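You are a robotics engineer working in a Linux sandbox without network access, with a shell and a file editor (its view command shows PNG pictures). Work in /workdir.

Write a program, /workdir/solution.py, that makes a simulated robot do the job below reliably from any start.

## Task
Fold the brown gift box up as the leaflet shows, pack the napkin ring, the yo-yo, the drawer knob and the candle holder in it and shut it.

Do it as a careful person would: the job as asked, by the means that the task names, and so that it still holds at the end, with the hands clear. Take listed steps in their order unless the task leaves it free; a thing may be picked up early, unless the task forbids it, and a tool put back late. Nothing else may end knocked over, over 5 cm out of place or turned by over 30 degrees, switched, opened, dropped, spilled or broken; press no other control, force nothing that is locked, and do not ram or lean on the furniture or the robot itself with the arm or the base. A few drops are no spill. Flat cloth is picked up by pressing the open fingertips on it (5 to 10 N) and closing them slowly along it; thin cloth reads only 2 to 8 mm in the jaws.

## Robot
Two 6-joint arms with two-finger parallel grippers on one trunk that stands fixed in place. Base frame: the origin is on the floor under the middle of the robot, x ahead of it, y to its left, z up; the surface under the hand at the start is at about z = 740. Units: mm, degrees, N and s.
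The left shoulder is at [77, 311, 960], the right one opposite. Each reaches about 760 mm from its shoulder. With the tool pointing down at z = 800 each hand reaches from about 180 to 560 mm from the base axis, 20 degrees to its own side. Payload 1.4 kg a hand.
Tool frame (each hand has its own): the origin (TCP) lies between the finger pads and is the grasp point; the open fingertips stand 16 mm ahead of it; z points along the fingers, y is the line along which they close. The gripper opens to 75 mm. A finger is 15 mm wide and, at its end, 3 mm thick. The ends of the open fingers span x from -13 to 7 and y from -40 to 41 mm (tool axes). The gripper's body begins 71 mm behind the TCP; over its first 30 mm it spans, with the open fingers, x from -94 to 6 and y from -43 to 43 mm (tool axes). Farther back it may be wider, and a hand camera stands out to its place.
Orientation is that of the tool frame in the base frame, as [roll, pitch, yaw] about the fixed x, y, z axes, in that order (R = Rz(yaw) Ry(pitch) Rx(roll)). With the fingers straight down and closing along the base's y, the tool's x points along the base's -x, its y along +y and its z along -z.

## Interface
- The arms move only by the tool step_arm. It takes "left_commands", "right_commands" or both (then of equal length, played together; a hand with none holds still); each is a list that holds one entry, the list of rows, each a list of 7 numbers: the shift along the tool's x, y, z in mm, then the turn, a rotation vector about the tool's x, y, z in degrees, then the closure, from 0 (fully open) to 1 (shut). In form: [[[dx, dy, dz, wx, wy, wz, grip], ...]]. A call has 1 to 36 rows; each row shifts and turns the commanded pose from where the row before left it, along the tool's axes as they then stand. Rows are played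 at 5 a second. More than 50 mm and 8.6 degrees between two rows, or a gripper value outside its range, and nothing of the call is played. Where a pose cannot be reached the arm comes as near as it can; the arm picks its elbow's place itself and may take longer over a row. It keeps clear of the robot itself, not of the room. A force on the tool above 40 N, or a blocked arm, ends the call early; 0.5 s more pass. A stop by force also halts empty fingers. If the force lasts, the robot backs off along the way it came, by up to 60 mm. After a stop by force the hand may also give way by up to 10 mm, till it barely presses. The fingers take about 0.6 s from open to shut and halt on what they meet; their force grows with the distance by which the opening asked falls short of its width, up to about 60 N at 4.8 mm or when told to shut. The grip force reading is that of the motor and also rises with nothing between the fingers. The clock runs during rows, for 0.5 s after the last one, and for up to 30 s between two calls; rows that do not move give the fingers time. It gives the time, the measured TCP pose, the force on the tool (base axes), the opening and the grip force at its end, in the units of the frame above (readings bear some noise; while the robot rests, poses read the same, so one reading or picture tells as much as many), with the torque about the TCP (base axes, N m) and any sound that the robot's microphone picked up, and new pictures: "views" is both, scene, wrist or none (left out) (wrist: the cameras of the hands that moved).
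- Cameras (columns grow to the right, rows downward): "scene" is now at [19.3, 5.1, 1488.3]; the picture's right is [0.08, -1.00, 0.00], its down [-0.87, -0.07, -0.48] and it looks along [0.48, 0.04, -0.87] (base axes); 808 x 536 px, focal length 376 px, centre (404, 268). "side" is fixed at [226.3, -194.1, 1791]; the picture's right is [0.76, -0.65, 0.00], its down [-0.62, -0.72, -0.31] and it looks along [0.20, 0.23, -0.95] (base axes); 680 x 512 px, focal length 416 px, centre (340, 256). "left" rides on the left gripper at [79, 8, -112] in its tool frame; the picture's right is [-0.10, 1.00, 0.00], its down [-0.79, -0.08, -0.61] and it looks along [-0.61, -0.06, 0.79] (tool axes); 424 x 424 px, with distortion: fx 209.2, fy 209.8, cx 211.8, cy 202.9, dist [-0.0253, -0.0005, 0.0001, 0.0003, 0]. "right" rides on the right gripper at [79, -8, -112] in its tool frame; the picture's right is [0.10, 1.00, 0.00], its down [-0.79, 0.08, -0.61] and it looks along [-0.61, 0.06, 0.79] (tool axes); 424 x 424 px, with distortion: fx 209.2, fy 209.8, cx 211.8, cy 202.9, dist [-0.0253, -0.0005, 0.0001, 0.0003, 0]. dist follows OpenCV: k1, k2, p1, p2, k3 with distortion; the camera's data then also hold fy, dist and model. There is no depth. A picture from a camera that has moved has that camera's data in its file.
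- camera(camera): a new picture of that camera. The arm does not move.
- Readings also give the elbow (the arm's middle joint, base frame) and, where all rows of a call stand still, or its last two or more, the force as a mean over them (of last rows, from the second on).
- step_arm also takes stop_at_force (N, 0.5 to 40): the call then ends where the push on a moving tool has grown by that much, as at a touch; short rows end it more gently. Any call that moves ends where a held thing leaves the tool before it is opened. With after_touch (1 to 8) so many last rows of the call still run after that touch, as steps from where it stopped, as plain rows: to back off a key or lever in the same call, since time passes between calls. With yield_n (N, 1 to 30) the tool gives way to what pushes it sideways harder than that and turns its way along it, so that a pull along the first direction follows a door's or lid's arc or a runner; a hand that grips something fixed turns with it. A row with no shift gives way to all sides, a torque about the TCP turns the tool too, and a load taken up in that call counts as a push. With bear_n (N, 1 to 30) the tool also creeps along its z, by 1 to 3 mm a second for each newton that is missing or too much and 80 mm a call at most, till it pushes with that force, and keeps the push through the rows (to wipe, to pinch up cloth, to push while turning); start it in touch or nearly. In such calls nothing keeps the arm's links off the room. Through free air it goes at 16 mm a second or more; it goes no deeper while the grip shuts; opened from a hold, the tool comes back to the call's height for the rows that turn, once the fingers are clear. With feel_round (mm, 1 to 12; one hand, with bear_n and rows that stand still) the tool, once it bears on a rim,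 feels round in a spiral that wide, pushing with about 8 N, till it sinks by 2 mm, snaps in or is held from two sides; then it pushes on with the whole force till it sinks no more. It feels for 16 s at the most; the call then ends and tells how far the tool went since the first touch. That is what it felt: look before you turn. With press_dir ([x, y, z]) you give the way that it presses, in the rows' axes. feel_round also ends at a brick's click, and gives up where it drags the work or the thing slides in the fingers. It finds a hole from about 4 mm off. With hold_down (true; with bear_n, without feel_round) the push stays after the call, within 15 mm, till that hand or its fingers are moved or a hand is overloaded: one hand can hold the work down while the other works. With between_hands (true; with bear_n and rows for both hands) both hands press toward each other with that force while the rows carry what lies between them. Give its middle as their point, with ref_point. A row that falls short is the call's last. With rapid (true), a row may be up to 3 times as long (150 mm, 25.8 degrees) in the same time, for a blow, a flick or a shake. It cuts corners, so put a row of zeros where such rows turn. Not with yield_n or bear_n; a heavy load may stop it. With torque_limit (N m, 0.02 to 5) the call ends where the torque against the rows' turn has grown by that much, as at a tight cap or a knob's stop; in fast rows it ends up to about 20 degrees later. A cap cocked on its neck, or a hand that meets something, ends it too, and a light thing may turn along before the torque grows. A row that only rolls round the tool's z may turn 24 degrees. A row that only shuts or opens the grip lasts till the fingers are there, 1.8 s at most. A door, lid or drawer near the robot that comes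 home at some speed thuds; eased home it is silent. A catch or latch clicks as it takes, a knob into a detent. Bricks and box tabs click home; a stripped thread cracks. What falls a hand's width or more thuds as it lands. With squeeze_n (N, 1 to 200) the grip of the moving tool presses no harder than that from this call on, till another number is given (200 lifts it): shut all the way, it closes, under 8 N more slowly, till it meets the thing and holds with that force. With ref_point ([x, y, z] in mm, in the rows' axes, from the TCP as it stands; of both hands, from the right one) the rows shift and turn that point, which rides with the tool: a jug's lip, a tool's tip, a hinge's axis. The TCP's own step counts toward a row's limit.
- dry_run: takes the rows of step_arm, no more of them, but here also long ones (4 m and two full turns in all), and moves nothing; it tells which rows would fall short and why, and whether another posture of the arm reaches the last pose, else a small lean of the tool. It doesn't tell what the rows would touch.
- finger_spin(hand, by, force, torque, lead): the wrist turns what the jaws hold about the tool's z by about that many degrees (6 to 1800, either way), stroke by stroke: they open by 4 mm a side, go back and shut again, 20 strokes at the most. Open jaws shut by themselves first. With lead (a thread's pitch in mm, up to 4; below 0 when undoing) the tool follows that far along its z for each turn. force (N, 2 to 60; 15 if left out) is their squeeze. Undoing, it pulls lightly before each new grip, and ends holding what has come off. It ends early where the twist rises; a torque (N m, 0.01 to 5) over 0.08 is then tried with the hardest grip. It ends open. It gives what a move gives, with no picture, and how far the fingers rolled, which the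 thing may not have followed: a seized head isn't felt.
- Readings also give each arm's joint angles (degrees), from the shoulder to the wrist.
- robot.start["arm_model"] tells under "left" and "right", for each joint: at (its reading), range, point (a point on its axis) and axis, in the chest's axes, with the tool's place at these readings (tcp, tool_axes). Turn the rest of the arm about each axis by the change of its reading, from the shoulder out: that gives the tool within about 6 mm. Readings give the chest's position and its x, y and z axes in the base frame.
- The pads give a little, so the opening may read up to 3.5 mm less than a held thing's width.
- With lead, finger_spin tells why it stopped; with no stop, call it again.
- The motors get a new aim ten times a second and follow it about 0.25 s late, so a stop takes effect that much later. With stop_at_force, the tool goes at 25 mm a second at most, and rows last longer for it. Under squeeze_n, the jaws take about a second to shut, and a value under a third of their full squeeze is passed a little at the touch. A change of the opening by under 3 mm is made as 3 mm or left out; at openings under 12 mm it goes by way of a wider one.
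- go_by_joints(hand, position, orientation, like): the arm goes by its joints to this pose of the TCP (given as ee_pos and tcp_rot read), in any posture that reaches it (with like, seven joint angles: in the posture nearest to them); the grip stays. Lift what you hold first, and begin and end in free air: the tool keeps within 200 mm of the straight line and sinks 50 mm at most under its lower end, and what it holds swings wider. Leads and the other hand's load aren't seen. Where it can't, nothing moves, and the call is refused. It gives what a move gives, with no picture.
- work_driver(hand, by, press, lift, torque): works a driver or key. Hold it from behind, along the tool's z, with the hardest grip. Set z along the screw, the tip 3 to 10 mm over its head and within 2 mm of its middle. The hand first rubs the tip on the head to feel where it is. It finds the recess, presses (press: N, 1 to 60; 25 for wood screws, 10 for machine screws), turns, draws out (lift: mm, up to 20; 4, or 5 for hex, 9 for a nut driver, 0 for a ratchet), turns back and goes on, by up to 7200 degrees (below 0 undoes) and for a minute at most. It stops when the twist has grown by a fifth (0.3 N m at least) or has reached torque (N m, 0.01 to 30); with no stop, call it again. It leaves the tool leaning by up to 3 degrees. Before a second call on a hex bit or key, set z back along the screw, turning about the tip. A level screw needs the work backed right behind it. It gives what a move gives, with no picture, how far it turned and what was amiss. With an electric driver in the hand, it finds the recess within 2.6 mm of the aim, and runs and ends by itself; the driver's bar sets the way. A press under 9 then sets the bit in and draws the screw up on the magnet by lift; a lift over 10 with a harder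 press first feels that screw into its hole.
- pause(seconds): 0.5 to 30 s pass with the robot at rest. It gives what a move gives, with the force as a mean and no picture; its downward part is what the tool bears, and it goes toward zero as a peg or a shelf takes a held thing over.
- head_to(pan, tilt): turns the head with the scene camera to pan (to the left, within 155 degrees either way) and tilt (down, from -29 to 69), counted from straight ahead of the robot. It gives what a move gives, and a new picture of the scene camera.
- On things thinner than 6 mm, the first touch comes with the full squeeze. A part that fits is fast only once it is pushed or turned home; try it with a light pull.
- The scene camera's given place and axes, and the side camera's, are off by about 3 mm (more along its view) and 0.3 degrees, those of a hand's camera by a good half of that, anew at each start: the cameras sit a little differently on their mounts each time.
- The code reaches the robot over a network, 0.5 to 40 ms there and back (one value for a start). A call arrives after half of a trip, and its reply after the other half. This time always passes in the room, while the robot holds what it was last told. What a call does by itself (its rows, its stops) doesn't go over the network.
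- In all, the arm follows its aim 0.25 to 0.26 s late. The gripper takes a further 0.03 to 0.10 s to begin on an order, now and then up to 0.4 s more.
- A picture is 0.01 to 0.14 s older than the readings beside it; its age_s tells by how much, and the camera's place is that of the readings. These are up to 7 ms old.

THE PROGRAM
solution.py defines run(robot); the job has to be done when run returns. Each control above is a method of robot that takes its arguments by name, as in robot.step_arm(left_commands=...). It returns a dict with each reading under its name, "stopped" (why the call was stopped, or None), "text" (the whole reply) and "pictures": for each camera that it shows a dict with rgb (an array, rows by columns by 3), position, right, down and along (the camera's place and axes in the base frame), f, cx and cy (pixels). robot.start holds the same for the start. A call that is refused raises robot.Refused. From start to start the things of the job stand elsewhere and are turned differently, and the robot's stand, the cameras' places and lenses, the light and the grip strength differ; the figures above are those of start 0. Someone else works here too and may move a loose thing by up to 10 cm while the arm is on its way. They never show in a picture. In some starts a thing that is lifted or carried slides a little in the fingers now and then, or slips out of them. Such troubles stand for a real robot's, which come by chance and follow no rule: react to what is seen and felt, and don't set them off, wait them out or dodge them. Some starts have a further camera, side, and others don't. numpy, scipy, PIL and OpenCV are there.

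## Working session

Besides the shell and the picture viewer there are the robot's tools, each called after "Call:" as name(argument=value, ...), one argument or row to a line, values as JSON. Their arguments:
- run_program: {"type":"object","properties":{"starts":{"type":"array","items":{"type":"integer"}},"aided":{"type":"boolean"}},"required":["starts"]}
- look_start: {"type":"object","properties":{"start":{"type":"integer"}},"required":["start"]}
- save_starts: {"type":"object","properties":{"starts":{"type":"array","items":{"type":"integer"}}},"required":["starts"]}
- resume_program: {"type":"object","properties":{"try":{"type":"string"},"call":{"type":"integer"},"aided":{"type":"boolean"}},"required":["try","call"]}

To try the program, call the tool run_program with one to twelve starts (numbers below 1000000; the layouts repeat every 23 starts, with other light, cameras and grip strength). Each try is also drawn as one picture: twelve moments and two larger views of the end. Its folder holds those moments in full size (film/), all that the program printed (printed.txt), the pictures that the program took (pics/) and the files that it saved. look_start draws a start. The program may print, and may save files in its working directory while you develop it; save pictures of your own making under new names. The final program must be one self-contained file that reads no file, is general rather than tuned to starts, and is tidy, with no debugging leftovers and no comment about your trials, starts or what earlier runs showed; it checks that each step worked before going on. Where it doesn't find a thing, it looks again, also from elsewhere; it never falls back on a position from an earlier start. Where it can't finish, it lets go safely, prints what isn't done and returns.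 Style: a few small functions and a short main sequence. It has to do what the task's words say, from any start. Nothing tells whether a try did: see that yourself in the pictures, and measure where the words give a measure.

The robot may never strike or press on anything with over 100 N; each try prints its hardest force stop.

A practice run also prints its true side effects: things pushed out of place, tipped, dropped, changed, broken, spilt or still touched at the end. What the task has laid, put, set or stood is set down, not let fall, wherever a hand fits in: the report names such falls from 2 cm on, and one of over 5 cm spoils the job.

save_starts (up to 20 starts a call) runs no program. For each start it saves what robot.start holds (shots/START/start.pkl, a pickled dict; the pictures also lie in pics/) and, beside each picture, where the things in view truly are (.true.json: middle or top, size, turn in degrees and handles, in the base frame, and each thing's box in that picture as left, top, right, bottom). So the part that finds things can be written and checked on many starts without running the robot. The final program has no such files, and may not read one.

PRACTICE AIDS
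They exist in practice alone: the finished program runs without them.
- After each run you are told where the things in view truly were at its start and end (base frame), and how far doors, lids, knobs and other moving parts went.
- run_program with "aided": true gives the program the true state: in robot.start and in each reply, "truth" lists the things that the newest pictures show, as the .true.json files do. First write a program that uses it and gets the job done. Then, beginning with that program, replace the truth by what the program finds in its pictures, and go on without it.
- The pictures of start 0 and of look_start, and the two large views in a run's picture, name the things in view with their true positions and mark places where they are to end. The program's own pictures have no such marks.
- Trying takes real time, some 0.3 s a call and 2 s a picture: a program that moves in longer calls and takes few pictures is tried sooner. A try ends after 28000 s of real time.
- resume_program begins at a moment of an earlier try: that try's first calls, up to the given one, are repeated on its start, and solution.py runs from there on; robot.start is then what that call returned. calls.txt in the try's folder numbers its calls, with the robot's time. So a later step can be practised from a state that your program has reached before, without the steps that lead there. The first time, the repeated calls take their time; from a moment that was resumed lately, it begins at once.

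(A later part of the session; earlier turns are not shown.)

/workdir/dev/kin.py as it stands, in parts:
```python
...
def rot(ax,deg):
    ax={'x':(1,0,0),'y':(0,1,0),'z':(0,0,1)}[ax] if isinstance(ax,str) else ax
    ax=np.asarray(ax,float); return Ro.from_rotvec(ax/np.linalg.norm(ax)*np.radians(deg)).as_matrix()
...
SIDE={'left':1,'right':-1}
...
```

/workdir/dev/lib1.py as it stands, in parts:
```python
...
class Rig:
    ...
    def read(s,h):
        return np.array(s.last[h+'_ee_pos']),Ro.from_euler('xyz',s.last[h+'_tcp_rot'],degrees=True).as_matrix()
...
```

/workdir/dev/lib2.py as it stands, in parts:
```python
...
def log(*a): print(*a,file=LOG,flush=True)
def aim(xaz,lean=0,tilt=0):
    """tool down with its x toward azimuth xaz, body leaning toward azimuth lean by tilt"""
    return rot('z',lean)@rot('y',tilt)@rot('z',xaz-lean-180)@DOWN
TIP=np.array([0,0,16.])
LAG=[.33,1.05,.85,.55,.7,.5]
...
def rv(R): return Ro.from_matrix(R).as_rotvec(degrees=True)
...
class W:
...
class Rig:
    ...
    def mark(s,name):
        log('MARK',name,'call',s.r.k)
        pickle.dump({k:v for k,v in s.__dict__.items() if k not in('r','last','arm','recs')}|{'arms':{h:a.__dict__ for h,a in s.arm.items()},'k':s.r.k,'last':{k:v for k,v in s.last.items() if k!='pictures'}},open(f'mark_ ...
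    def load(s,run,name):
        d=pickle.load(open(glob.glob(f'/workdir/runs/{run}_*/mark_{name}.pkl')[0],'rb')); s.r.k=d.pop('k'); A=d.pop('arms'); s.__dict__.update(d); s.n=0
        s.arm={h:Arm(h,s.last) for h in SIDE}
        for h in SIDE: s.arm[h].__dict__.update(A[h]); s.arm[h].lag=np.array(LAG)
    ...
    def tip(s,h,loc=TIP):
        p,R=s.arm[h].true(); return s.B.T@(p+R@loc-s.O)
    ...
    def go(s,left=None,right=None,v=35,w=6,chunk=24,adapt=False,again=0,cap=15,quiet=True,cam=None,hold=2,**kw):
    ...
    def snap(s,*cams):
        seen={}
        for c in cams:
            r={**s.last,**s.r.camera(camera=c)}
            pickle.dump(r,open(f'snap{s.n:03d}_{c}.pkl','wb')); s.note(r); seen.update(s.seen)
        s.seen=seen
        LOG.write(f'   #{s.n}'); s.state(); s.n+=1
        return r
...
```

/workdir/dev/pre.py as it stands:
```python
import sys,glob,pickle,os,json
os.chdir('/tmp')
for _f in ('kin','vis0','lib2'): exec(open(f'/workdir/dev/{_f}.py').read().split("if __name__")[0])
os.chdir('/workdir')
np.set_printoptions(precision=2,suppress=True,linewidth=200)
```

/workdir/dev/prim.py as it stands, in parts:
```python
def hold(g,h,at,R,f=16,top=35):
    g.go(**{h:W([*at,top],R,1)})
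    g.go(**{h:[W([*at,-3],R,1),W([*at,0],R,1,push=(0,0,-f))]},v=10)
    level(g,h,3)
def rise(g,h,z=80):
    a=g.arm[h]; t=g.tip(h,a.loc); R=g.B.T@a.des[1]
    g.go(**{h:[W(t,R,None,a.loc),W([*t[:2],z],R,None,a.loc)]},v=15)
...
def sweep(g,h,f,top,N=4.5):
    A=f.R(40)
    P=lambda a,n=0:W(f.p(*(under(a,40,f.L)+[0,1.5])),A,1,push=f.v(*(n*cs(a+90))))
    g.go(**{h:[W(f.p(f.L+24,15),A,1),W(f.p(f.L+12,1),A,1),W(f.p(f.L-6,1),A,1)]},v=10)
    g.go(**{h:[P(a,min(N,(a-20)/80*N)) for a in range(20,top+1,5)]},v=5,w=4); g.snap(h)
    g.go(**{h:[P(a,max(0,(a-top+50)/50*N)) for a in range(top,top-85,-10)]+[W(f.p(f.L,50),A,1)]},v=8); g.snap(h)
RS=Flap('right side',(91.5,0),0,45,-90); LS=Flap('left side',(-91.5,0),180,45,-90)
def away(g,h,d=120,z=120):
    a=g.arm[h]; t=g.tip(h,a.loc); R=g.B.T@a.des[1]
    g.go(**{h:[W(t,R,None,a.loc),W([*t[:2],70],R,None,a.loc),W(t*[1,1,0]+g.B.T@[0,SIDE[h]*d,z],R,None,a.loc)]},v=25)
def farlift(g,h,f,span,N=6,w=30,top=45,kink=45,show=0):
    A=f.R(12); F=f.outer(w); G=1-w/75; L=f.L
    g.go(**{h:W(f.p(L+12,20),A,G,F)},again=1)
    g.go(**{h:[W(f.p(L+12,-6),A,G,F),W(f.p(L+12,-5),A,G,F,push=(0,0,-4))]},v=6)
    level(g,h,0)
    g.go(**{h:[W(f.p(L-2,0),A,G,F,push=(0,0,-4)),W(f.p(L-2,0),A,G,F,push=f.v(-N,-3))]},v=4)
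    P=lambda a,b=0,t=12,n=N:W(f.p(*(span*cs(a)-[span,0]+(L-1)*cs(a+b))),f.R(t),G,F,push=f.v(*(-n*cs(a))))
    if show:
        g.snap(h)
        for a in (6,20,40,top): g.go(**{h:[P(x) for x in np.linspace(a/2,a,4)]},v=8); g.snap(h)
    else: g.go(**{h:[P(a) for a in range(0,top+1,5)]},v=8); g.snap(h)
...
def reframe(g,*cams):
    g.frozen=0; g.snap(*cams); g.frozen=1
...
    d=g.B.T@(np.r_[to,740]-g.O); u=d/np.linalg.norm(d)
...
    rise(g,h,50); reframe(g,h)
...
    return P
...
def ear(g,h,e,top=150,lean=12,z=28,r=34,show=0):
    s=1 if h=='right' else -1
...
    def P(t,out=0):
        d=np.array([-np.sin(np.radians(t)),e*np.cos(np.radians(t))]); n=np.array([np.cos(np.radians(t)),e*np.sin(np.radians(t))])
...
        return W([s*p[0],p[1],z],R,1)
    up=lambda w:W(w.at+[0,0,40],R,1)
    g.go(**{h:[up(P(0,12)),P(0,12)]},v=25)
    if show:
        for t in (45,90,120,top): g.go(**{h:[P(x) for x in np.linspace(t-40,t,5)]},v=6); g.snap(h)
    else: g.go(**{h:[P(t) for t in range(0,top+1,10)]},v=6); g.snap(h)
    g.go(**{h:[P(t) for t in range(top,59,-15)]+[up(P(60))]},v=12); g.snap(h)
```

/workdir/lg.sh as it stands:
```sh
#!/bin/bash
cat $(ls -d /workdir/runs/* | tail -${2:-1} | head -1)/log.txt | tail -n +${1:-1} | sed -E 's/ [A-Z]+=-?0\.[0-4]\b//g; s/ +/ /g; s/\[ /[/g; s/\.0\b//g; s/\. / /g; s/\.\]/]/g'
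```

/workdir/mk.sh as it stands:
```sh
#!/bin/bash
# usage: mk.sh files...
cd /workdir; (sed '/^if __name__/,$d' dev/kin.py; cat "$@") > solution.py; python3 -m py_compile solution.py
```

Call:
resume_program(
  try="018_start3",
  call=10,
  aided=true,
)

```text
start 3: the program ran to its end; ended at 122 s after 64 calls; force stops 0; side effects: gift box is still touched; picture: runs/033_start3/film.png
truly, at the start (base frame, mm): brown gift box middle [391.0, -45.0, 741.0], turned -92.0 degrees; napkin ring middle [543.0, 216.0, 754.0], turned -150.0 degrees; brown gift box inside top [393.0, -45.0, 743.0], turned -92.0 degrees; yo-yo middle [321.0, 174.0, 754.0], turned -76.0 degrees; drawer knob middle [587.0, -268.0, 753.0], turned -73.0 degrees; candle holder middle [376.0, -261.0, 753.0], turned 103.0 degrees; brown gift box left front ear middle [308.0, 71.0, 741.0], turned to -0.0 degrees (shut 90.0, open 0.0); brown gift box right front ear middle [301.0, -157.0, 741.0], turned to -0.0 degrees (shut 90.0, open 0.0); brown gift box inner wall middle [256.0, -42.0, 741.0], turned to -0.0 degrees (shut 90.0, open 0.0); brown gift box left side middle [394.0, 69.0, 741.0], turned to 0.0 degrees (shut 90.0, open 0.0); brown gift box wall top middle [281.0, -42.0, 741.0], turned to -0.0 degrees (shut 90.0, open 0.0); brown gift box right side middle [388.0, -159.0, 741.0], turned to 0.0 degrees (shut 90.0, open 0.0); brown gift box front wall middle [307.0, -43.0, 741.0], turned to -0.0 degrees (shut 90.0, open 0.0); brown gift box right back ear middle [472.0, -161.0, 741.0], turned to 0.0 degrees (shut 90.0, open 0.0); brown gift box left back ear middle [478.0, 66.0, 741.0], turned to 0.0 degrees (shut 90.0, open 0.0); brown gift box back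 wall middle [476.0, -48.0, 741.0], turned to -0.0 degrees (shut 90.0, open 0.0)
truly, at the end (base frame, mm): brown gift box middle [389.0, -47.0, 741.0], turned -92.0 degrees; napkin ring middle [543.0, 216.0, 754.0], turned -150.0 degrees; brown gift box inside top [391.0, -47.0, 743.0], turned -92.0 degrees; yo-yo middle [321.0, 174.0, 754.0], turned -76.0 degrees; drawer knob middle [587.0, -268.0, 753.0], turned -73.0 degrees; candle holder middle [376.0, -261.0, 753.0], turned 103.0 degrees; brown gift box left back ear middle [477.0, 49.0, 763.0], turned to -6.6 degrees (shut 90.0, open 0.0); brown gift box front wall middle [305.0, -43.0, 742.0], turned to 0.0 degrees (shut 90.0, open 0.0); brown gift box back wall middle [474.0, -50.0, 741.0], turned to 0.1 degrees (shut 90.0, open 0.0); brown gift box right side middle [385.0, -161.0, 742.0], turned to 0.1 degrees (shut 90.0, open 0.0); brown gift box left side middle [393.0, 49.0, 764.0], turned to 78.2 degrees (shut 90.0, open 0.0); brown gift box wall top middle [279.0, -42.0, 742.0], turned to -0.1 degrees (shut 90.0, open 0.0); brown gift box right front ear middle [298.0, -157.0, 742.0], turned to 0.0 degrees (shut 90.0, open 0.0); brown gift box right back ear middle [469.0, -164.0, 742.0], turned to 0.1 degrees (shut 90.0, open 0.0); brown gift box left lid wing middle [559.0, 50.0, 742.0], turned to 1.3 degrees (shut 90.0, open 0.0); brown gift box lid middle [553.0, -53.0, 742.0], turned to -0.1 degrees (shut 90.0, open 0.0)
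truly, parts that move: brown gift box left front ear turns from 90 (shut) to 0 (open) degrees: -0 at the start, -18.8 to 6.9 on the way, 1 at the end; brown gift box right front ear turns from 90 (shut) to 0 (open) degrees: -0 at the start, -0 to -0 on the way, 0 at the end; brown gift box inner wall turns from 90 (shut) to 0 (open) degrees: -0 at the start, -0 to 0.1 on the way, 0.1 at the end; brown gift box left side turns from 90 (shut) to 0 (open) degrees: 0 at the start, 0 to 143.4 on the way, 78.2 at the end; brown gift box wall top turns from 90 (shut) to 0 (open) degrees: -0 at the start, -0.1 to -0 on the way, -0.1 at the end; brown gift box right side turns from 90 (shut) to 0 (open) degrees: 0 at the start, -0.1 to 8.5 on the way, 0.1 at the end; brown gift box front wall turns from 90 (shut) to 0 (open) degrees: -0 at the start, -0 to 0.6 on the way, 0 at the end; brown gift box right back ear turns from 90 (shut) to 0 (open) degrees: 0 at the start, 0 to 0.1 on the way, 0.1 at the end
```

```bash
cd /workdir; ./lg.sh
```

```text
10 | l [-225 -97 121] e[-2 -0 1] F[1 2 -1] w0
12 | r [1 -1 37] e[1 -1 2] F[2 -4 1] w0
14 | r [3 -3 -0] e[3 -3 -0] F[-0 1 0] w0
dz right 3.1
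17 | r [-45 37 2] e[2 -0 -1] F[2 -3 1] w0
19 | r [-42 36 45] e[2 -1 -5] F[1 -0 -2] w0
 #0 BOX [391, -45, 741] -92 0 
22 | r [110 40 120] e[2 -1 -0] F[-0 3 0] w0
24 | l [-116 1 34] e[-2 1 -1] F[-2 -3 1] w0
27 | l [-117 -3 -2] e[-3 -3 -2] F[-1 1 12] w0
dz left 5
30 | r [151 -1 19] e[2 -1 -1] F[-1 3 -1] w30
32 | r [149 0 -4] e[1 0 1] F[1 3 7] w30
dz right 7.3
34 | r [138 0 1] e[3 0 1] F[6 -1 4] w30
41 | r [79 -0 154] e[10 -0 -6] F[7 -3 1] w30
 #1 BOX [390, -23, 801] -92 40 BW=11 LLW=6 LS=39 RS=7
43 | r [75 -3 157] e[22 -3 -5] F[6 4 7] w30
 #2 BOX [390, -23, 802] -93 41 BW=12 LLW=7 LS=40 RS=8
48 | r [163 1 26] e[1 1 1] F[-1 1 1] w30
 #3 BOX [389, -45, 753] -92 7 LLW=2 LS=7
MARK rs call 30
51 | l [-117 -5 69] e[-0 -2 -1] F[1 -0 -1] w0
 #4 BOX [389, -45, 742] -92 0 LS=14
52 | l [2 -2 72] e[2 -2 2] F[-3 -4 0] w0
56 | l [0 -4 3] e[0 -4 3] F[-0 2 16] w0
dz left 4.7
59 | r [142 -3 2] e[12 -3 1] F[8 3 3] w0
66 | r [62 -7 6] e[1 -7 -11] F[2 -1 1] w0
 #5 BOX [389, -45, 741] -92 0 LS=14
70 | r [138 -3 48] e[1 -3 -2] F[-1 1 -2] w0
 #6 BOX [389, -45, 741] -92 0 LS=14
74 | l [-122 -9 118] e[-2 -0 -2] F[2 3 0] w0
76 | r [17 -4 71] e[-3 -4 1] F[1 -3 0] w0
79 | r [19 -6 1] e[-1 -6 1] F[1 2 14] w0
dz right 9.7
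84 | l [-141 5 4] e[-10 5 3] F[-6 -2 6] w0
91 | l [-70 -2 24] e[-9 -2 7] F[-9 -5 11] w0
 #7 BOX [389, -46, 741] -92 0 LBE=-19 LFE=-19 LS=143
95 | l [-138 -3 45] e[-2 -3 -5] F[0 2 -2] w0
 #8 BOX [389, -46, 741] -92 0 LBE=-7 LFE=-7 LS=78
96 | l [-138 -5 75] e[0 -1 -5] F[1 -0 -2] w0
 #9 BOX [389, -46, 741] -92 0 LBE=-7 LFE=-7 LS=78
MARK sides call 51
 TEXT ["left hand out of reach, approached as far as the arm can: row 9 (row 9: the arm would meet the robot's body; short by 15 mm and 0 degrees)"]
99 | l [-122 -100 39] e[-5 -8 11] F[0 0 2] w0
STOP
 TEXT ["left hand out of reach, approached as far as the arm can: row 1 (row 1: the arm would meet the robot's body; short by 12 mm and 1 degrees)"]
100 | l [-118 -95 40] e[-35 -3 12] F[-1 1 1] w0
STOP
 #10 BOX [389, -46, 741] -92 0 LBE=-7 LFE=-7 LS=78
 TEXT ["left hand out of reach, approached as far as the arm can: row 1 (row 1: the arm would meet the robot's body; short by 11 mm and 1 degrees)"]
100 | l [-116 -97 40] e[-53 -26 12] F[-1 0 1] w0
STOP
 #11 BOX [389, -46, 741] -92 0 LBE=-7 LFE=-7 LS=78
 TEXT ["left hand out of reach, approached as far as the arm can: row 1 (row 1: the arm would meet the robot's body; short by 8 mm and 1 degrees)"]
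101 | l [-117 -97 38] e[-56 -44 10] F[-1 -0 1] w0
STOP
 #12 BOX [389, -46, 741] -92 0 LBE=-7 LFE=-7 LS=78
 TEXT ["left hand out of reach, approached as far as the arm can: row 1 (row 1: the arm would meet the robot's body; short by 8 mm and 1 degrees)"]
102 | l [-117 -97 38] e[-48 -62 10] F[-1 -1 1] w0
STOP
 #13 BOX [389, -46, 741] -92 0 LBE=-7 LFE=-7 LS=78
 TEXT ["left hand out of reach, approached as far as the arm can: row 13 (row 13: the arm would meet the robot's body; short by 6 mm and 0 degrees)"]
105 | l [-91 -76 19] e[-16 12 -49] F[-0 3 -1] w0
STOP
 #14 BOX [388, -46, 741] -92 0 LBE=-7 LFE=7 LS=103
108 | l [-94 88 33] e[23 -5 5] F[0 0 2] w0
110 | l [-60 86 39] e[23 -6 11] F[-2 -4 1] w0
 #15 BOX [389, -47, 741] -92 0 LBE=-7 LS=78
113 | l [-42 64 32] e[21 -8 4] F[1 3 -1] w0
 #16 BOX [389, -47, 741] -92 0 LBE=-7 LS=78
116 | l [-41 45 33] e[20 -8 5] F[1 3 -1] w0
 #17 BOX [389, -47, 741] -92 0 LBE=-7 LS=78
118 | l [-49 26 34] e[21 -9 6] F[2 4 -1] w0
 #18 BOX [389, -47, 741] -92 0 LBE=-7 LS=78
122 | l [-55 81 72] e[20 -6 4] F[0 0 -1] w0
 #19 BOX [389, -47, 741] -92 0 LBE=-7 LS=78
 #20 BOX [389, -47, 741] -92 0 LBE=-7 LS=78
```

```bash
cd /workdir; python3 - <<'E'
s=open('dev/prim.py').read()
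a=s.index("    g.go(**{h:[P(top,kink/2"); b=s.index('def reframe')
s=s[:a]+'''    g.go(**{h:[P(a,0,12,N) for a in range(top,9,-5)]+[P(8,0,12,2),W(f.p(L+25,25),f.R(12),G,F)]},v=12); g.snap(h)
'''+s[b:]
a=s.index("def drag")
s=s[:a]+'''def drag(g,h,to,R,N=12):
    hold(g,h,[0,0],R,N)
    d=g.B.T@(np.r_[to,740]-g.O); u=d/np.linalg.norm(d)
    g.go(**{h:[W([0,0,3],R,1,push=.85*N*u-[0,0,N]),W(d+[0,0,3],R,1,push=.85*N*u-[0,0,N]),W(d+[0,0,3],R,1,push=(0,0,-N/2))]},v=10)
    rise(g,h,50); reframe(g,h)
def pinch(g,h,at,R,up=None,w=40):
    up=-R[:,2] if up is None else up
    g.go(**{h:[W(at+55*up,R,1-w/75)]}); g.go(**{h:[W(at,R,1-w/75)]},v=12)
    g.go(**{h:W(at,R,1)},hold=4); log('width',g.arm[h].width,g.last[h+'_finger_force'])
def lever(g,h,at,R,piv,ax,top,keep=1):
    P=lambda a:W(piv+rot(ax,a)@(at-piv),rot(ax,a*keep)@R,1)
    g.go(**{h:[P(a) for a in np.linspace(0,top,8)]},v=12); g.snap(h)
    return P
def unpinch(g,h,w=30):
    a=g.arm[h]; t=g.tip(h); R=g.B.T@a.des[1]; t=g.B.T@(a.des[0]+a.des[1]@TIP-g.O)
    g.go(**{h:[W(t,R,1-w/75)]*3+[W(t-50*R[:,2],R,1-w/75)]},v=15)
def ear(g,h,e,top=150,lean=12,z=28,r=34,show=0):
    s=1 if h=='right' else -1
    R=aim(-90,-90+s*25,22) if e>0 else aim(-90,90-s*90,8)
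    def P(t,out=0):
        d=np.array([-np.sin(np.radians(t)),e*np.cos(np.radians(t))]); n=np.array([np.cos(np.radians(t)),e*np.sin(np.radians(t))])
        p=np.array([91.5+44*np.sin(np.radians(lean)),e*58.2])+r*d+(1.5+out+(11.5 if e>0 else 19)*abs(n[1])+6*abs(n[0]))*n+[-3,0]
        return W([s*p[0],p[1],z],R,1)
    up=lambda w:W(w.at+[0,0,40],R,1)
    g.go(**{h:[up(P(0,12)),P(0,12)]},v=25)
    if show:
        for t in (45,90,120,top): g.go(**{h:[P(x) for x in np.linspace(t-40,t,5)]},v=6); g.snap(h)
    else: g.go(**{h:[P(t) for t in range(0,top+1,10)]},v=6); g.snap(h)
    g.go(**{h:[P(t) for t in range(top,59,-15)]+[up(P(60))]},v=12); g.snap(h)
'''
open('dev/prim.py','w').write(s)
E
cat > dev/e9.py <<'E'
def run(robot):
    g=Rig(robot); g.load('018','cal'); g.frozen=1
    away(g,'left',150)
    drag(g,'right',[390,0],aim(-90,0,15))
    away(g,'right',150)
    hold(g,'left',[-114,0],aim(-90,180,25))
    farlift(g,'right',RS,183)
    away(g,'left')
    hold(g,'right',[0,0],aim(-90,0,25),top=70)
    sweep(g,'left',LS,150,4.5)
    rise(g,'left'); reframe(g,'left'); g.mark('ls')
    rise(g,'right',50)
    hold(g,'right',[116,0],aim(-90,0,25),12)
    R=rot('y',-14)@aim(-90,-90,15); at=np.array([-96.5,-20,21.])
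    pinch(g,'left',at,R,np.array([-.24,0,.97]))
    P=lever(g,'left',at,R,np.array([91.5,0,1.5]),'y',50,.9)
    away(g,'right',60)
    g.go(left=[P(a) for a in (40,30,20,10,0)],v=15); unpinch(g,'left'); reframe(g,'left')
    hold(g,'left',[0,0],aim(-90,180,25),top=70)
    sweep(g,'right',RS,150,4.5)
    rise(g,'right'); reframe(g,'right')
    g.mark('sides')
    ear(g,'right',-1,show=1)
    ear(g,'right',1,show=1)
E
./mk.sh dev/vis0.py dev/lib2.py dev/prim.py dev/e9.py
```

```text
(no output)
```

Call:
resume_program(
  try="018_start3",
  call=10,
  aided=true,
)

```text
start 3: the program crashed; ended at 86 s after 35 calls; force stops 0; side effects: gift box right side is still touched; picture: runs/034_start3/film.png
truly, at the start (base frame, mm): brown gift box middle [391.0, -45.0, 741.0], turned -92.0 degrees; napkin ring middle [543.0, 216.0, 754.0], turned -150.0 degrees; brown gift box inside top [393.0, -45.0, 743.0], turned -92.0 degrees; yo-yo middle [321.0, 174.0, 754.0], turned -76.0 degrees; drawer knob middle [587.0, -268.0, 753.0], turned -73.0 degrees; candle holder middle [376.0, -261.0, 753.0], turned 103.0 degrees; brown gift box left front ear middle [308.0, 71.0, 741.0], turned to -0.0 degrees (shut 90.0, open 0.0); brown gift box right front ear middle [301.0, -157.0, 741.0], turned to -0.0 degrees (shut 90.0, open 0.0); brown gift box inner wall middle [256.0, -42.0, 741.0], turned to -0.0 degrees (shut 90.0, open 0.0); brown gift box left side middle [394.0, 69.0, 741.0], turned to 0.0 degrees (shut 90.0, open 0.0); brown gift box wall top middle [281.0, -42.0, 741.0], turned to -0.0 degrees (shut 90.0, open 0.0); brown gift box right side middle [388.0, -159.0, 741.0], turned to 0.0 degrees (shut 90.0, open 0.0); brown gift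 box front wall middle [307.0, -43.0, 741.0], turned to -0.0 degrees (shut 90.0, open 0.0); brown gift box right back ear middle [472.0, -161.0, 741.0], turned to 0.0 degrees (shut 90.0, open 0.0); brown gift box left back ear middle [478.0, 66.0, 741.0], turned to 0.0 degrees (shut 90.0, open 0.0); brown gift box back wall middle [476.0, -48.0, 741.0], turned to -0.0 degrees (shut 90.0, open 0.0)
truly, at the end (base frame, mm): brown gift box middle [390.0, 14.0, 741.0], turned -93.0 degrees; napkin ring middle [543.0, 216.0, 754.0], turned -150.0 degrees; brown gift box inside top [392.0, 14.0, 743.0], turned -93.0 degrees; yo-yo middle [321.0, 175.0, 754.0], turned -76.0 degrees; drawer knob middle [587.0, -268.0, 753.0], turned -73.0 degrees; candle holder middle [376.0, -261.0, 753.0], turned 103.0 degrees; brown gift box right side middle [383.0, -100.0, 741.0], turned to -0.0 degrees (shut 90.0, open 0.0); brown gift box left side middle [396.0, 128.0, 742.0], turned to 0.0 degrees (shut 90.0, open 0.0); brown gift box left front ear middle [310.0, 133.0, 742.0], turned to 0.0 degrees (shut 90.0, open 0.0); brown gift box right front ear middle [297.0, -95.0, 742.0], turned to 0.1 degrees (shut 90.0, open 0.0); brown gift box right back ear middle [467.0, -104.0, 742.0], turned to 0.2 degrees (shut 90.0, open 0.0); brown gift box left back ear middle [480.0, 123.0, 742.0], turned to 0.3 degrees (shut 90.0, open 0.0); brown gift box front wall middle [306.0, 19.0, 742.0], turned to 0.0 degrees (shut 90.0, open 0.0); brown gift box wall top middle [280.0, 20.0, 742.0], turned to -0.0 degrees (shut 90.0, open 0.0); brown gift box back wall middle [474.0, 10.0, 742.0], turned to 0.0 degrees (shut 90.0, open 0.0); brown gift box inner wall middle [254.0, 22.0, 742.0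], turned to -0.0 degrees (shut 90.0, open 0.0)
truly, parts that move: brown gift box left front ear turns from 90 (shut) to 0 (open) degrees: -0 at the start, -0 to -0 on the way, 0 at the end; brown gift box right front ear turns from 90 (shut) to 0 (open) degrees: -0 at the start, -0 to 0.1 on the way, 0.1 at the end; brown gift box inner wall turns from 90 (shut) to 0 (open) degrees: -0 at the start, -0 to -0 on the way, -0 at the end; brown gift box left side turns from 90 (shut) to 0 (open) degrees: 0 at the start, 0 to 0.1 on the way, 0 at the end; brown gift box wall top turns from 90 (shut) to 0 (open) degrees: -0 at the start, -0 to -0 on the way, -0 at the end; brown gift box right side turns from 90 (shut) to 0 (open) degrees: 0 at the start, -0.1 to 0.2 on the way, -0 at the end; brown gift box front wall turns from 90 (shut) to 0 (open) degrees: -0 at the start, -0 to -0 on the way, 0 at the end; brown gift box right back ear turns from 90 (shut) to 0 (open) degrees: 0 at the start, 0 to 0.3 on the way, 0.2 at the end
Traceback (most recent call last):
  File "solution.py", line 367, in run
    P=lever(g,'left',at,R,np.array([91.5,0,1.5]),'y',50,.9)
  File "solution.py", line 334, in lever
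    g.go(**{h:[P(a) for a in np.linspace(0,top,8)]},v=12); g.snap(h)
    ~~~~^^^^^^^^^^^^^^^^^^^^^^^^^^^^^^^^^^^^^^^^^^^^^^^^^
  File "solution.py", line 190, in go
    new={h:s.arm[h].rows(*x[max(0,int(np.ceil((k+1)*len(x)/n))-1)]) for h,x in S.items()}
           ~~~~~~~~~~~~~^^^^^^^^^^^^^^^^^^^^^^^^^^^^^^^^^^^^^^^^^^^
  File "solution.py", line 128, in rows
    q=s.joints(p,R); d=q-s.qd
  File "solution.py", line 125, in joints
    if m<1: raise RuntimeError(f'UNREACHABLE {s.h} {p} {q} {m}')
            ^^^^^^^^^^^^^^^^^^^^^^^^^^^^^^^^^^^^^^^^^^^^^^^^^^^^
RuntimeError: UNREACHABLE left [366.2  21.7 911.3] [ 50.6  56.4  43.   93.8 121.8  47.2] -5.765337072918385
```

```bash
cd /workdir; ./lg.sh | cut -c1-150
```

```text
10 | l [-224 -98 121] e[-1 -1 1] F[1 2 -1] w0
12 | r [1 -0 37] e[1 -0 2] F[2 -4 1] w0
14 | r [6 -7 -6] e[6 -7 -6] F[-1 -0 4] w0
dz right 9
18 | r [-56 -6 4] e[-11 -3 1] F[-1 -2 6] w0
20 | r [-54 -6 47] e[3 -0 -3] F[0 -0 -2] w0
 #0 BOX [390, 14, 741] -93 0 
22 | r [157 5 121] e[2 -1 1] F[-1 3 -1] w0
25 | l [-115 -0 34] e[-1 -0 -1] F[0 -4 1] w0
28 | l [-116 -3 -2] e[-2 -3 -2] F[2 2 10] w0
dz left 5.2
30 | r [146 3 22] e[-2 3 2] F[1 -3 1] w30
32 | r [149 -2 2] e[1 -2 7] F[1 2 9] w30
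dz right 7.3
35 | r [136 -2 3] e[2 -2 3] F[6 -1 1] w30
42 | r [57 -2 154] e[-12 -2 -7] F[3 -3 -1] w30
 #1 BOX [390, 14, 742] -93 0 
47 | r [160 -2 26] e[-1 -2 1] F[-2 3 -0] w30
 #2 BOX [390, 14, 742] -93 0 
51 | l [-235 -11 119] e[1 -2 -1] F[1 -1 -1] w0
53 | r [-0 0 70] e[-0 0 -0] F[2 -3 0] w0
57 | r [0 -4 0] e[0 -4 0] F[0 2 14] w0
dz right 10.2
61 | l [-142 0 3] e[-12 0 2] F[-6 2 2] w0
68 | l [-64 -3 16] e[-0 -3 -6] F[-0 0 1] w0
 #3 BOX [390, 14, 741] -93 0 
72 | l [-137 -2 46] e[-1 -2 -4] F[-0 -1 -1] w0
 #4 BOX [390, 14, 741] -93 0 
73 | l [-138 -3 78] e[-1 -1 -2] F[1 -1 -1] w0
 #5 BOX [390, 14, 741] -93 0 
MARK ls call 39
76 | r [-0 -8 48] e[-0 -3 -2] F[-0 0 -1] w0
78 | r [118 -3 32] e[2 -3 -3] F[-2 3 -1] w0
80 | r [118 -4 4] e[2 -4 4] F[0 1 10] w0
dz right 8.9
82 | l [-110 -21 72] e[0 -1 -2] F[1 2 0] w40
84 | l [-98 -22 19] e[-2 -2 -2] F[-0 -1 2] w40
86 | l [-98 -23 19] e[-1 -3 -2] F[-0 0 2] w0
width 0 45.7
```

```bash
cd /workdir; cat > dev/e11.py <<'E'
def run(robot):
    g=Rig(robot); a=g.arm['right']
    def dry(p,R):
        p0,R0=a.cmd
        row=[*map(float,R0.T@(p-p0)),*map(float,rv(R0.T@R)),0.]
        return robot.dry_run(right_commands=[[row]])
    log(dry(np.array([150,-100,760.]),aim(180))); log(dry(np.array([350,-100,760.]),aim(180)))
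    for name,R in (('cam->robot',aim(180)),('cam->+y',aim(110)),('cam->-y',aim(-90)),('cam-y lean away20',aim(-90,0,20)),('cam-y lean to 30',aim(-90,180,30))):
        for y,z in ((-100,755),(-100,800),(-100,850),(-100,950),(-450,755),(-560,755)):
            lo,hi=40,400; why=''
            for k in range(7):
                x=(lo+hi)/2; t=dry(np.array([x,y,z]),R)['text']
                if 'short' in t and 'row 1' in t: lo=x; why=t[t.find('row 1'):][:45].replace('\n',' ')
                else: hi=x
            log(name,y,z,round(hi),why)
E
./mk.sh dev/vis0.py dev/lib2.py dev/prim.py dev/e11.py
```

```text
(no output)
```

Call:
run_program(
  starts=[3],
)

```text
start 3: the program ran to its end; ended at 2 s after 212 calls; force stops 0; side effects: none; picture: runs/035_start3/film.png
truly, at the start (base frame, mm): brown gift box middle [391.0, -45.0, 741.0], turned -92.0 degrees; napkin ring middle [543.0, 216.0, 754.0], turned -150.0 degrees; brown gift box inside top [393.0, -45.0, 743.0], turned -92.0 degrees; yo-yo middle [321.0, 174.0, 754.0], turned -76.0 degrees; drawer knob middle [587.0, -268.0, 753.0], turned -73.0 degrees; candle holder middle [376.0, -261.0, 753.0], turned 103.0 degrees; brown gift box left front ear middle [308.0, 71.0, 741.0], turned to -0.0 degrees (shut 90.0, open 0.0); brown gift box right front ear middle [301.0, -157.0, 741.0], turned to -0.0 degrees (shut 90.0, open 0.0); brown gift box inner wall middle [256.0, -42.0, 741.0], turned to -0.0 degrees (shut 90.0, open 0.0); brown gift box left side middle [394.0, 69.0, 741.0], turned to 0.0 degrees (shut 90.0, open 0.0); brown gift box wall top middle [281.0, -42.0, 741.0], turned to -0.0 degrees (shut 90.0, open 0.0); brown gift box right side middle [388.0, -159.0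, 741.0], turned to 0.0 degrees (shut 90.0, open 0.0); brown gift box front wall middle [307.0, -43.0, 741.0], turned to -0.0 degrees (shut 90.0, open 0.0); brown gift box right back ear middle [472.0, -161.0, 741.0], turned to 0.0 degrees (shut 90.0, open 0.0); brown gift box left back ear middle [478.0, 66.0, 741.0], turned to 0.0 degrees (shut 90.0, open 0.0); brown gift box back wall middle [476.0, -48.0, 741.0], turned to -0.0 degrees (shut 90.0, open 0.0)
truly, at the end (base frame, mm): brown gift box middle [391.0, -45.0, 741.0], turned -92.0 degrees; napkin ring middle [543.0, 216.0, 754.0], turned -150.0 degrees; brown gift box inside top [393.0, -45.0, 743.0], turned -92.0 degrees; yo-yo middle [321.0, 174.0, 754.0], turned -76.0 degrees; drawer knob middle [587.0, -268.0, 753.0], turned -73.0 degrees; candle holder middle [376.0, -261.0, 753.0], turned 103.0 degrees; brown gift box left front ear middle [308.0, 71.0, 741.0], turned to -0.0 degrees (shut 90.0, open 0.0); brown gift box right front ear middle [301.0, -157.0, 741.0], turned to -0.0 degrees (shut 90.0, open 0.0); brown gift box inner wall middle [256.0, -42.0, 741.0], turned to -0.0 degrees (shut 90.0, open 0.0); brown gift box left side middle [394.0, 69.0, 741.0], turned to 0.0 degrees (shut 90.0, open 0.0); brown gift box wall top middle [281.0, -42.0, 741.0], turned to -0.0 degrees (shut 90.0, open 0.0); brown gift box right side middle [388.0, -159.0, 741.0], turned to 0.0 degrees (shut 90.0, open 0.0); brown gift box front wall middle [307.0, -43.0, 741.0], turned to -0.0 degrees (shut 90.0, open 0.0); brown gift box right back ear middle [472.0, -161.0, 741.0], turned to 0.0 degrees (shut 90.0, open 0.0); brown gift box left back ear middle [478.0, 66.0, 741.0], turned to 0.0 degrees (shut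 90.0, open 0.0); brown gift box back wall middle [476.0, -48.0, 741.0], turned to -0.0 degrees (shut 90.0, open 0.0)
truly, parts that move: brown gift box left front ear turns from 90 (shut) to 0 (open) degrees: -0 at the start, -0 to -0 on the way, -0 at the end; brown gift box right front ear turns from 90 (shut) to 0 (open) degrees: -0 at the start, -0 to -0 on the way, -0 at the end; brown gift box inner wall turns from 90 (shut) to 0 (open) degrees: -0 at the start, -0 to -0 on the way, -0 at the end; brown gift box left side turns from 90 (shut) to 0 (open) degrees: 0 at the start, 0 to 0 on the way, 0 at the end; brown gift box wall top turns from 90 (shut) to 0 (open) degrees: -0 at the start, -0 to -0 on the way, -0 at the end; brown gift box right side turns from 90 (shut) to 0 (open) degrees: 0 at the start, 0 to 0 on the way, 0 at the end; brown gift box front wall turns from 90 (shut) to 0 (open) degrees: -0 at the start, -0 to -0 on the way, -0 at the end; brown gift box right back ear turns from 90 (shut) to 0 (open) degrees: 0 at the start, 0 to 0 on the way, 0 at the end
```

```bash
cd /workdir; ./lg.sh | cut -c1-500
```

```text
{'stopped': None, 'text': "right hand would fall short: row 1 (row 1: the arm would meet the robot's body; short by 51 mm and 0 degrees; no clear posture reaches the last pose from here)", 'right hand would fall short': "row 1 (row 1: the arm would meet the robot's body; short by 51 mm and 0 degrees; no clear posture reaches the last pose from here)", 'pictures': {}}
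{'stopped': None, 'text': 'every row is in reach', 'every row is in reach': '', 'pictures': {}}
cam->robot -100 755 172 row 1 (row 1: the arm would meet the robot's 
cam->robot -100 800 172 row 1 (row 1: the arm would meet the robot's 
cam->robot -100 850 172 row 1 (row 1: the arm would meet the robot's 
cam->robot -100 950 43 
cam->robot -450 755 172 row 1 (row 1: the arm would meet the robot's 
cam->robot -560 755 150 row 1 (row 1: the arm would meet the robot's 
cam->+y -100 755 226 row 1 (row 1: the arm would meet the robot's 
cam->+y -100 800 226 row 1 (row 1: the arm would meet the robot's 
cam->+y -100 850 209 row 1 (row 1: the arm would meet the robot's 
cam->+y -100 950 181 row 1 (row 1: joint 6 at its end (1 is at the
cam->+y -450 755 209 row 1 (row 1: the arm would meet the robot's 
cam->+y -560 755 144 row 1 (row 1: the arm would meet the robot's 
cam->-y -100 755 228 row 1 (row 1: the arm would meet the robot's 
cam->-y -100 800 228 row 1 (row 1: the arm would meet the robot's 
cam->-y -100 850 209 row 1 (row 1: the arm would meet the robot's 
cam->-y -100 950 43 
cam->-y -450 755 251 row 1 (row 1: joint 6 at its end (1 is at the
cam->-y -560 755 400 row 1 (row 1: joint 6 at its end (1 is at the
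cam-y lean away20 -100 755 206 row 1 (row 1: the arm would meet the robot's 
cam-y lean away20 -100 800 209 row 1 (row 1: the arm would meet the robot's 
cam-y lean away20 -100 850 209 row 1 (row 1: the arm would meet the robot's 
cam-y lean away20 -100 950 43 
cam-y lean away20 -450 755 206 row 1 (row 1: the arm would meet the robot's 
cam-y lean away20 -560 755 372 row 1 (row 1: joint 6 at its end (1 is at the
cam-y lean to 30 -100 755 254 row 1 (row 1: the arm would meet the robot's 
cam-y lean to 30 -100 800 254 row 1 (row 1: the arm would meet the robot's 
cam-y lean to 30 -100 850 234 row 1 (row 1: the arm would meet the robot's 
cam-y lean to 30 -100 950 102 row 1 (row 1: the arm would meet the robot's 
cam-y lean to 30 -450 755 307 row 1 (row 1: joint 6 at its end (1 is at the
cam-y lean to 30 -560 755 400 row 1 (row 1: joint 6 at its end (1 is at the
```

```bash
cd /workdir; cat > dev/e11.py <<'E'
def run(robot):
    g=Rig(robot)
    def dry(h,p,R,grip):
        p0,R0=g.arm[h].cmd
        row=[*map(float,R0.T@(p-p0)),*map(float,rv(R0.T@R)),grip]
        return robot.dry_run(**{h+'_commands':[[row]]})
    for h,y in (('right',-100),('left',100)):
      for name,R in [(f'cam->robot {t}',aim(180,180,t)) for t in (0,10,22,40)]+[(f'cam out {t}',aim(90*SIDE[h],180,t)) for t in (0,20,40)]:
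        for z in (755,785):
            s=''
            for x in range(160,400,10):
                t=dry(h,np.array([x,y,z]),R,1.)['text']
                s+='.' if 'every row' in t else 'B' if 'body' in t else 'J'
            log(h,name,z,s)
E
./mk.sh dev/vis0.py dev/lib2.py dev/prim.py dev/e11.py
```

```text
(no output)
```

Call:
resume_program(
  try="035_start3",
  call=1,
)

```text
start 3: the program ran to its end; ended at 5 s after 672 calls; force stops 0; side effects: none; picture: runs/036_start3/film.png
truly, at the start (base frame, mm): brown gift box middle [391.0, -45.0, 741.0], turned -92.0 degrees; napkin ring middle [543.0, 216.0, 754.0], turned -150.0 degrees; brown gift box inside top [393.0, -45.0, 743.0], turned -92.0 degrees; yo-yo middle [321.0, 174.0, 754.0], turned -76.0 degrees; drawer knob middle [587.0, -268.0, 753.0], turned -73.0 degrees; candle holder middle [376.0, -261.0, 753.0], turned 103.0 degrees; brown gift box left front ear middle [308.0, 71.0, 741.0], turned to -0.0 degrees (shut 90.0, open 0.0); brown gift box right front ear middle [301.0, -157.0, 741.0], turned to -0.0 degrees (shut 90.0, open 0.0); brown gift box inner wall middle [256.0, -42.0, 741.0], turned to -0.0 degrees (shut 90.0, open 0.0); brown gift box left side middle [394.0, 69.0, 741.0], turned to 0.0 degrees (shut 90.0, open 0.0); brown gift box wall top middle [281.0, -42.0, 741.0], turned to -0.0 degrees (shut 90.0, open 0.0); brown gift box right side middle [388.0, -159.0, 741.0], turned to 0.0 degrees (shut 90.0, open 0.0); brown gift box front wall middle [307.0, -43.0, 741.0], turned to -0.0 degrees (shut 90.0, open 0.0); brown gift box right back ear middle [472.0, -161.0, 741.0], turned to 0.0 degrees (shut 90.0, open 0.0); brown gift box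 left back ear middle [478.0, 66.0, 741.0], turned to 0.0 degrees (shut 90.0, open 0.0); brown gift box back wall middle [476.0, -48.0, 741.0], turned to -0.0 degrees (shut 90.0, open 0.0)
truly, at the end (base frame, mm): brown gift box middle [391.0, -45.0, 741.0], turned -92.0 degrees; napkin ring middle [543.0, 216.0, 754.0], turned -150.0 degrees; brown gift box inside top [393.0, -45.0, 743.0], turned -92.0 degrees; yo-yo middle [321.0, 174.0, 754.0], turned -76.0 degrees; drawer knob middle [587.0, -268.0, 753.0], turned -73.0 degrees; candle holder middle [376.0, -261.0, 753.0], turned 103.0 degrees; brown gift box left front ear middle [308.0, 71.0, 741.0], turned to -0.0 degrees (shut 90.0, open 0.0); brown gift box right front ear middle [301.0, -157.0, 741.0], turned to -0.0 degrees (shut 90.0, open 0.0); brown gift box inner wall middle [256.0, -42.0, 741.0], turned to -0.0 degrees (shut 90.0, open 0.0); brown gift box left side middle [394.0, 69.0, 741.0], turned to 0.0 degrees (shut 90.0, open 0.0); brown gift box wall top middle [281.0, -42.0, 741.0], turned to -0.0 degrees (shut 90.0, open 0.0); brown gift box right side middle [388.0, -159.0, 741.0], turned to 0.0 degrees (shut 90.0, open 0.0); brown gift box front wall middle [307.0, -43.0, 741.0], turned to -0.0 degrees (shut 90.0, open 0.0); brown gift box right back ear middle [472.0, -161.0, 741.0], turned to 0.0 degrees (shut 90.0, open 0.0); brown gift box left back ear middle [478.0, 66.0, 741.0], turned to 0.0 degrees (shut 90.0, open 0.0); brown gift box back wall middle [476.0, -48.0, 741.0], turned to -0.0 degrees (shut 90.0, open 0.0)
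truly, parts that move: brown gift box left front ear turns from 90 (shut) to 0 (open) degrees: -0 at the start, -0 to -0 on the way, -0 at the end; brown gift box right front ear turns from 90 (shut) to 0 (open) degrees: -0 at the start, -0 to -0 on the way, -0 at the end; brown gift box inner wall turns from 90 (shut) to 0 (open) degrees: -0 at the start, -0 to -0 on the way, -0 at the end; brown gift box left side turns from 90 (shut) to 0 (open) degrees: 0 at the start, 0 to 0 on the way, 0 at the end; brown gift box wall top turns from 90 (shut) to 0 (open) degrees: -0 at the start, -0 to -0 on the way, -0 at the end; brown gift box right side turns from 90 (shut) to 0 (open) degrees: 0 at the start, 0 to 0 on the way, 0 at the end; brown gift box front wall turns from 90 (shut) to 0 (open) degrees: -0 at the start, -0 to -0 on the way, -0 at the end; brown gift box right back ear turns from 90 (shut) to 0 (open) degrees: 0 at the start, 0 to 0 on the way, 0 at the end
```

```bash
cd /workdir; ./lg.sh | cut -c1-500; cat runs/036*/log.txt | head -0
```

```text
right cam->robot 0 755 BB......................
right cam->robot 0 785 BB......................
right cam->robot 10 755 BBBBBBBBBBBBB...........
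right cam->robot 10 785 BBB.....................
right cam->robot 22 755 BBBBBBBBBBBBBBB.........
right cam->robot 22 785 BBBBBBBBBBBBBBB.........
right cam->robot 40 755 BBBBBBBBBBBBBBBBB.......
right cam->robot 40 785 BBBBBBBBBBBBBBBBB.......
right cam out 0 755 BBBBBBB.................
right cam out 0 785 BBBBBBB.................
right cam out 20 755 BBBBBBBBB...............
right cam out 20 785 BBBBBBBBB...............
right cam out 40 755 BBBBBBBBBBBBB...........
right cam out 40 785 BBBBBBBBBB..............
left cam->robot 0 755 BB......................
left cam->robot 0 785 BB......................
left cam->robot 10 755 BBBBBBBBBBBBB...........
left cam->robot 10 785 BBB.....................
left cam->robot 22 755 BBBBBBBBBBBBBBB.........
left cam->robot 22 785 BBBBBBBBBBBBBBB.........
left cam->robot 40 755 BBBBBBBBBBBBBBBBBB......
left cam->robot 40 785 BBBBBBBBBBBBBBBBB.......
left cam out 0 755 BBBBBBB.................
left cam out 0 785 BBBBBBB.................
left cam out 20 755 BBBBBBBBB...............
left cam out 20 785 BBBBBBBBB...............
left cam out 40 755 BBBBBBBBBBBBB...........
left cam out 40 785 BBBBBBBBBB..............
```

```bash
cd /workdir; cat > dev/t10.py <<'E'
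exec(open('/workdir/dev/pre.py').read())
R=[]
for r in ('028','029','030','032','033','034'):
    R+=pickle.load(open(glob.glob(f'runs/{r}_*/recs2.pkl')[0],'rb'))
for h in SIDE:
    D=[(qc-q,d,q,q-qd) for hh,q0,qc,q,F,T,d,qd in R if hh==h and abs(qc-qd).max()<1.4]
    G=np.array([x[0] for x in D]);S=np.array([x[1] for x in D]);Q=np.array([x[2] for x in D])
    print(h,len(D))
    for j in range(6):
        o=[]
        for s in (-1,1):
            m=S[:,j]==s; o.append(np.percentile(G[m,j],[15,50,85]))
        print(j,o[0],o[1],LAG[j])
E
python3 dev/t10.py
```

```text
left 60
0 [-0.85 -0.33  0.02] [-0.66  0.32  1.67] 0.33
1 [-1.56 -1.11 -0.09] [ 1.03  1.77 11.81] 1.05
2 [-13.94  -1.31  -0.67] [-0.38  0.6   1.09] 0.85
3 [-2.1  -0.6   1.63] [0.13 0.6  3.93] 0.55
4 [-1.22 -0.84  0.56] [0.31 0.88 4.46] 0.7
5 [-0.81 -0.54 -0.13] [-0.95  0.45  0.93] 0.5
right 47
0 [-0.29 -0.18 -0.02] [0.19 0.35 0.65] 0.33
1 [-1.43 -1.27 -0.09] [1.07 1.28 1.55] 1.05
2 [-1.3  -0.98 -0.8 ] [0.48 0.97 1.16] 0.85
3 [-1.47 -0.62 -0.4 ] [0.13 0.4  0.72] 0.55
4 [-0.97 -0.67 -0.35] [0.34 0.46 0.9 ] 0.7
5 [-0.81 -0.58 -0.33] [0.35 0.69 1.03] 0.5
```

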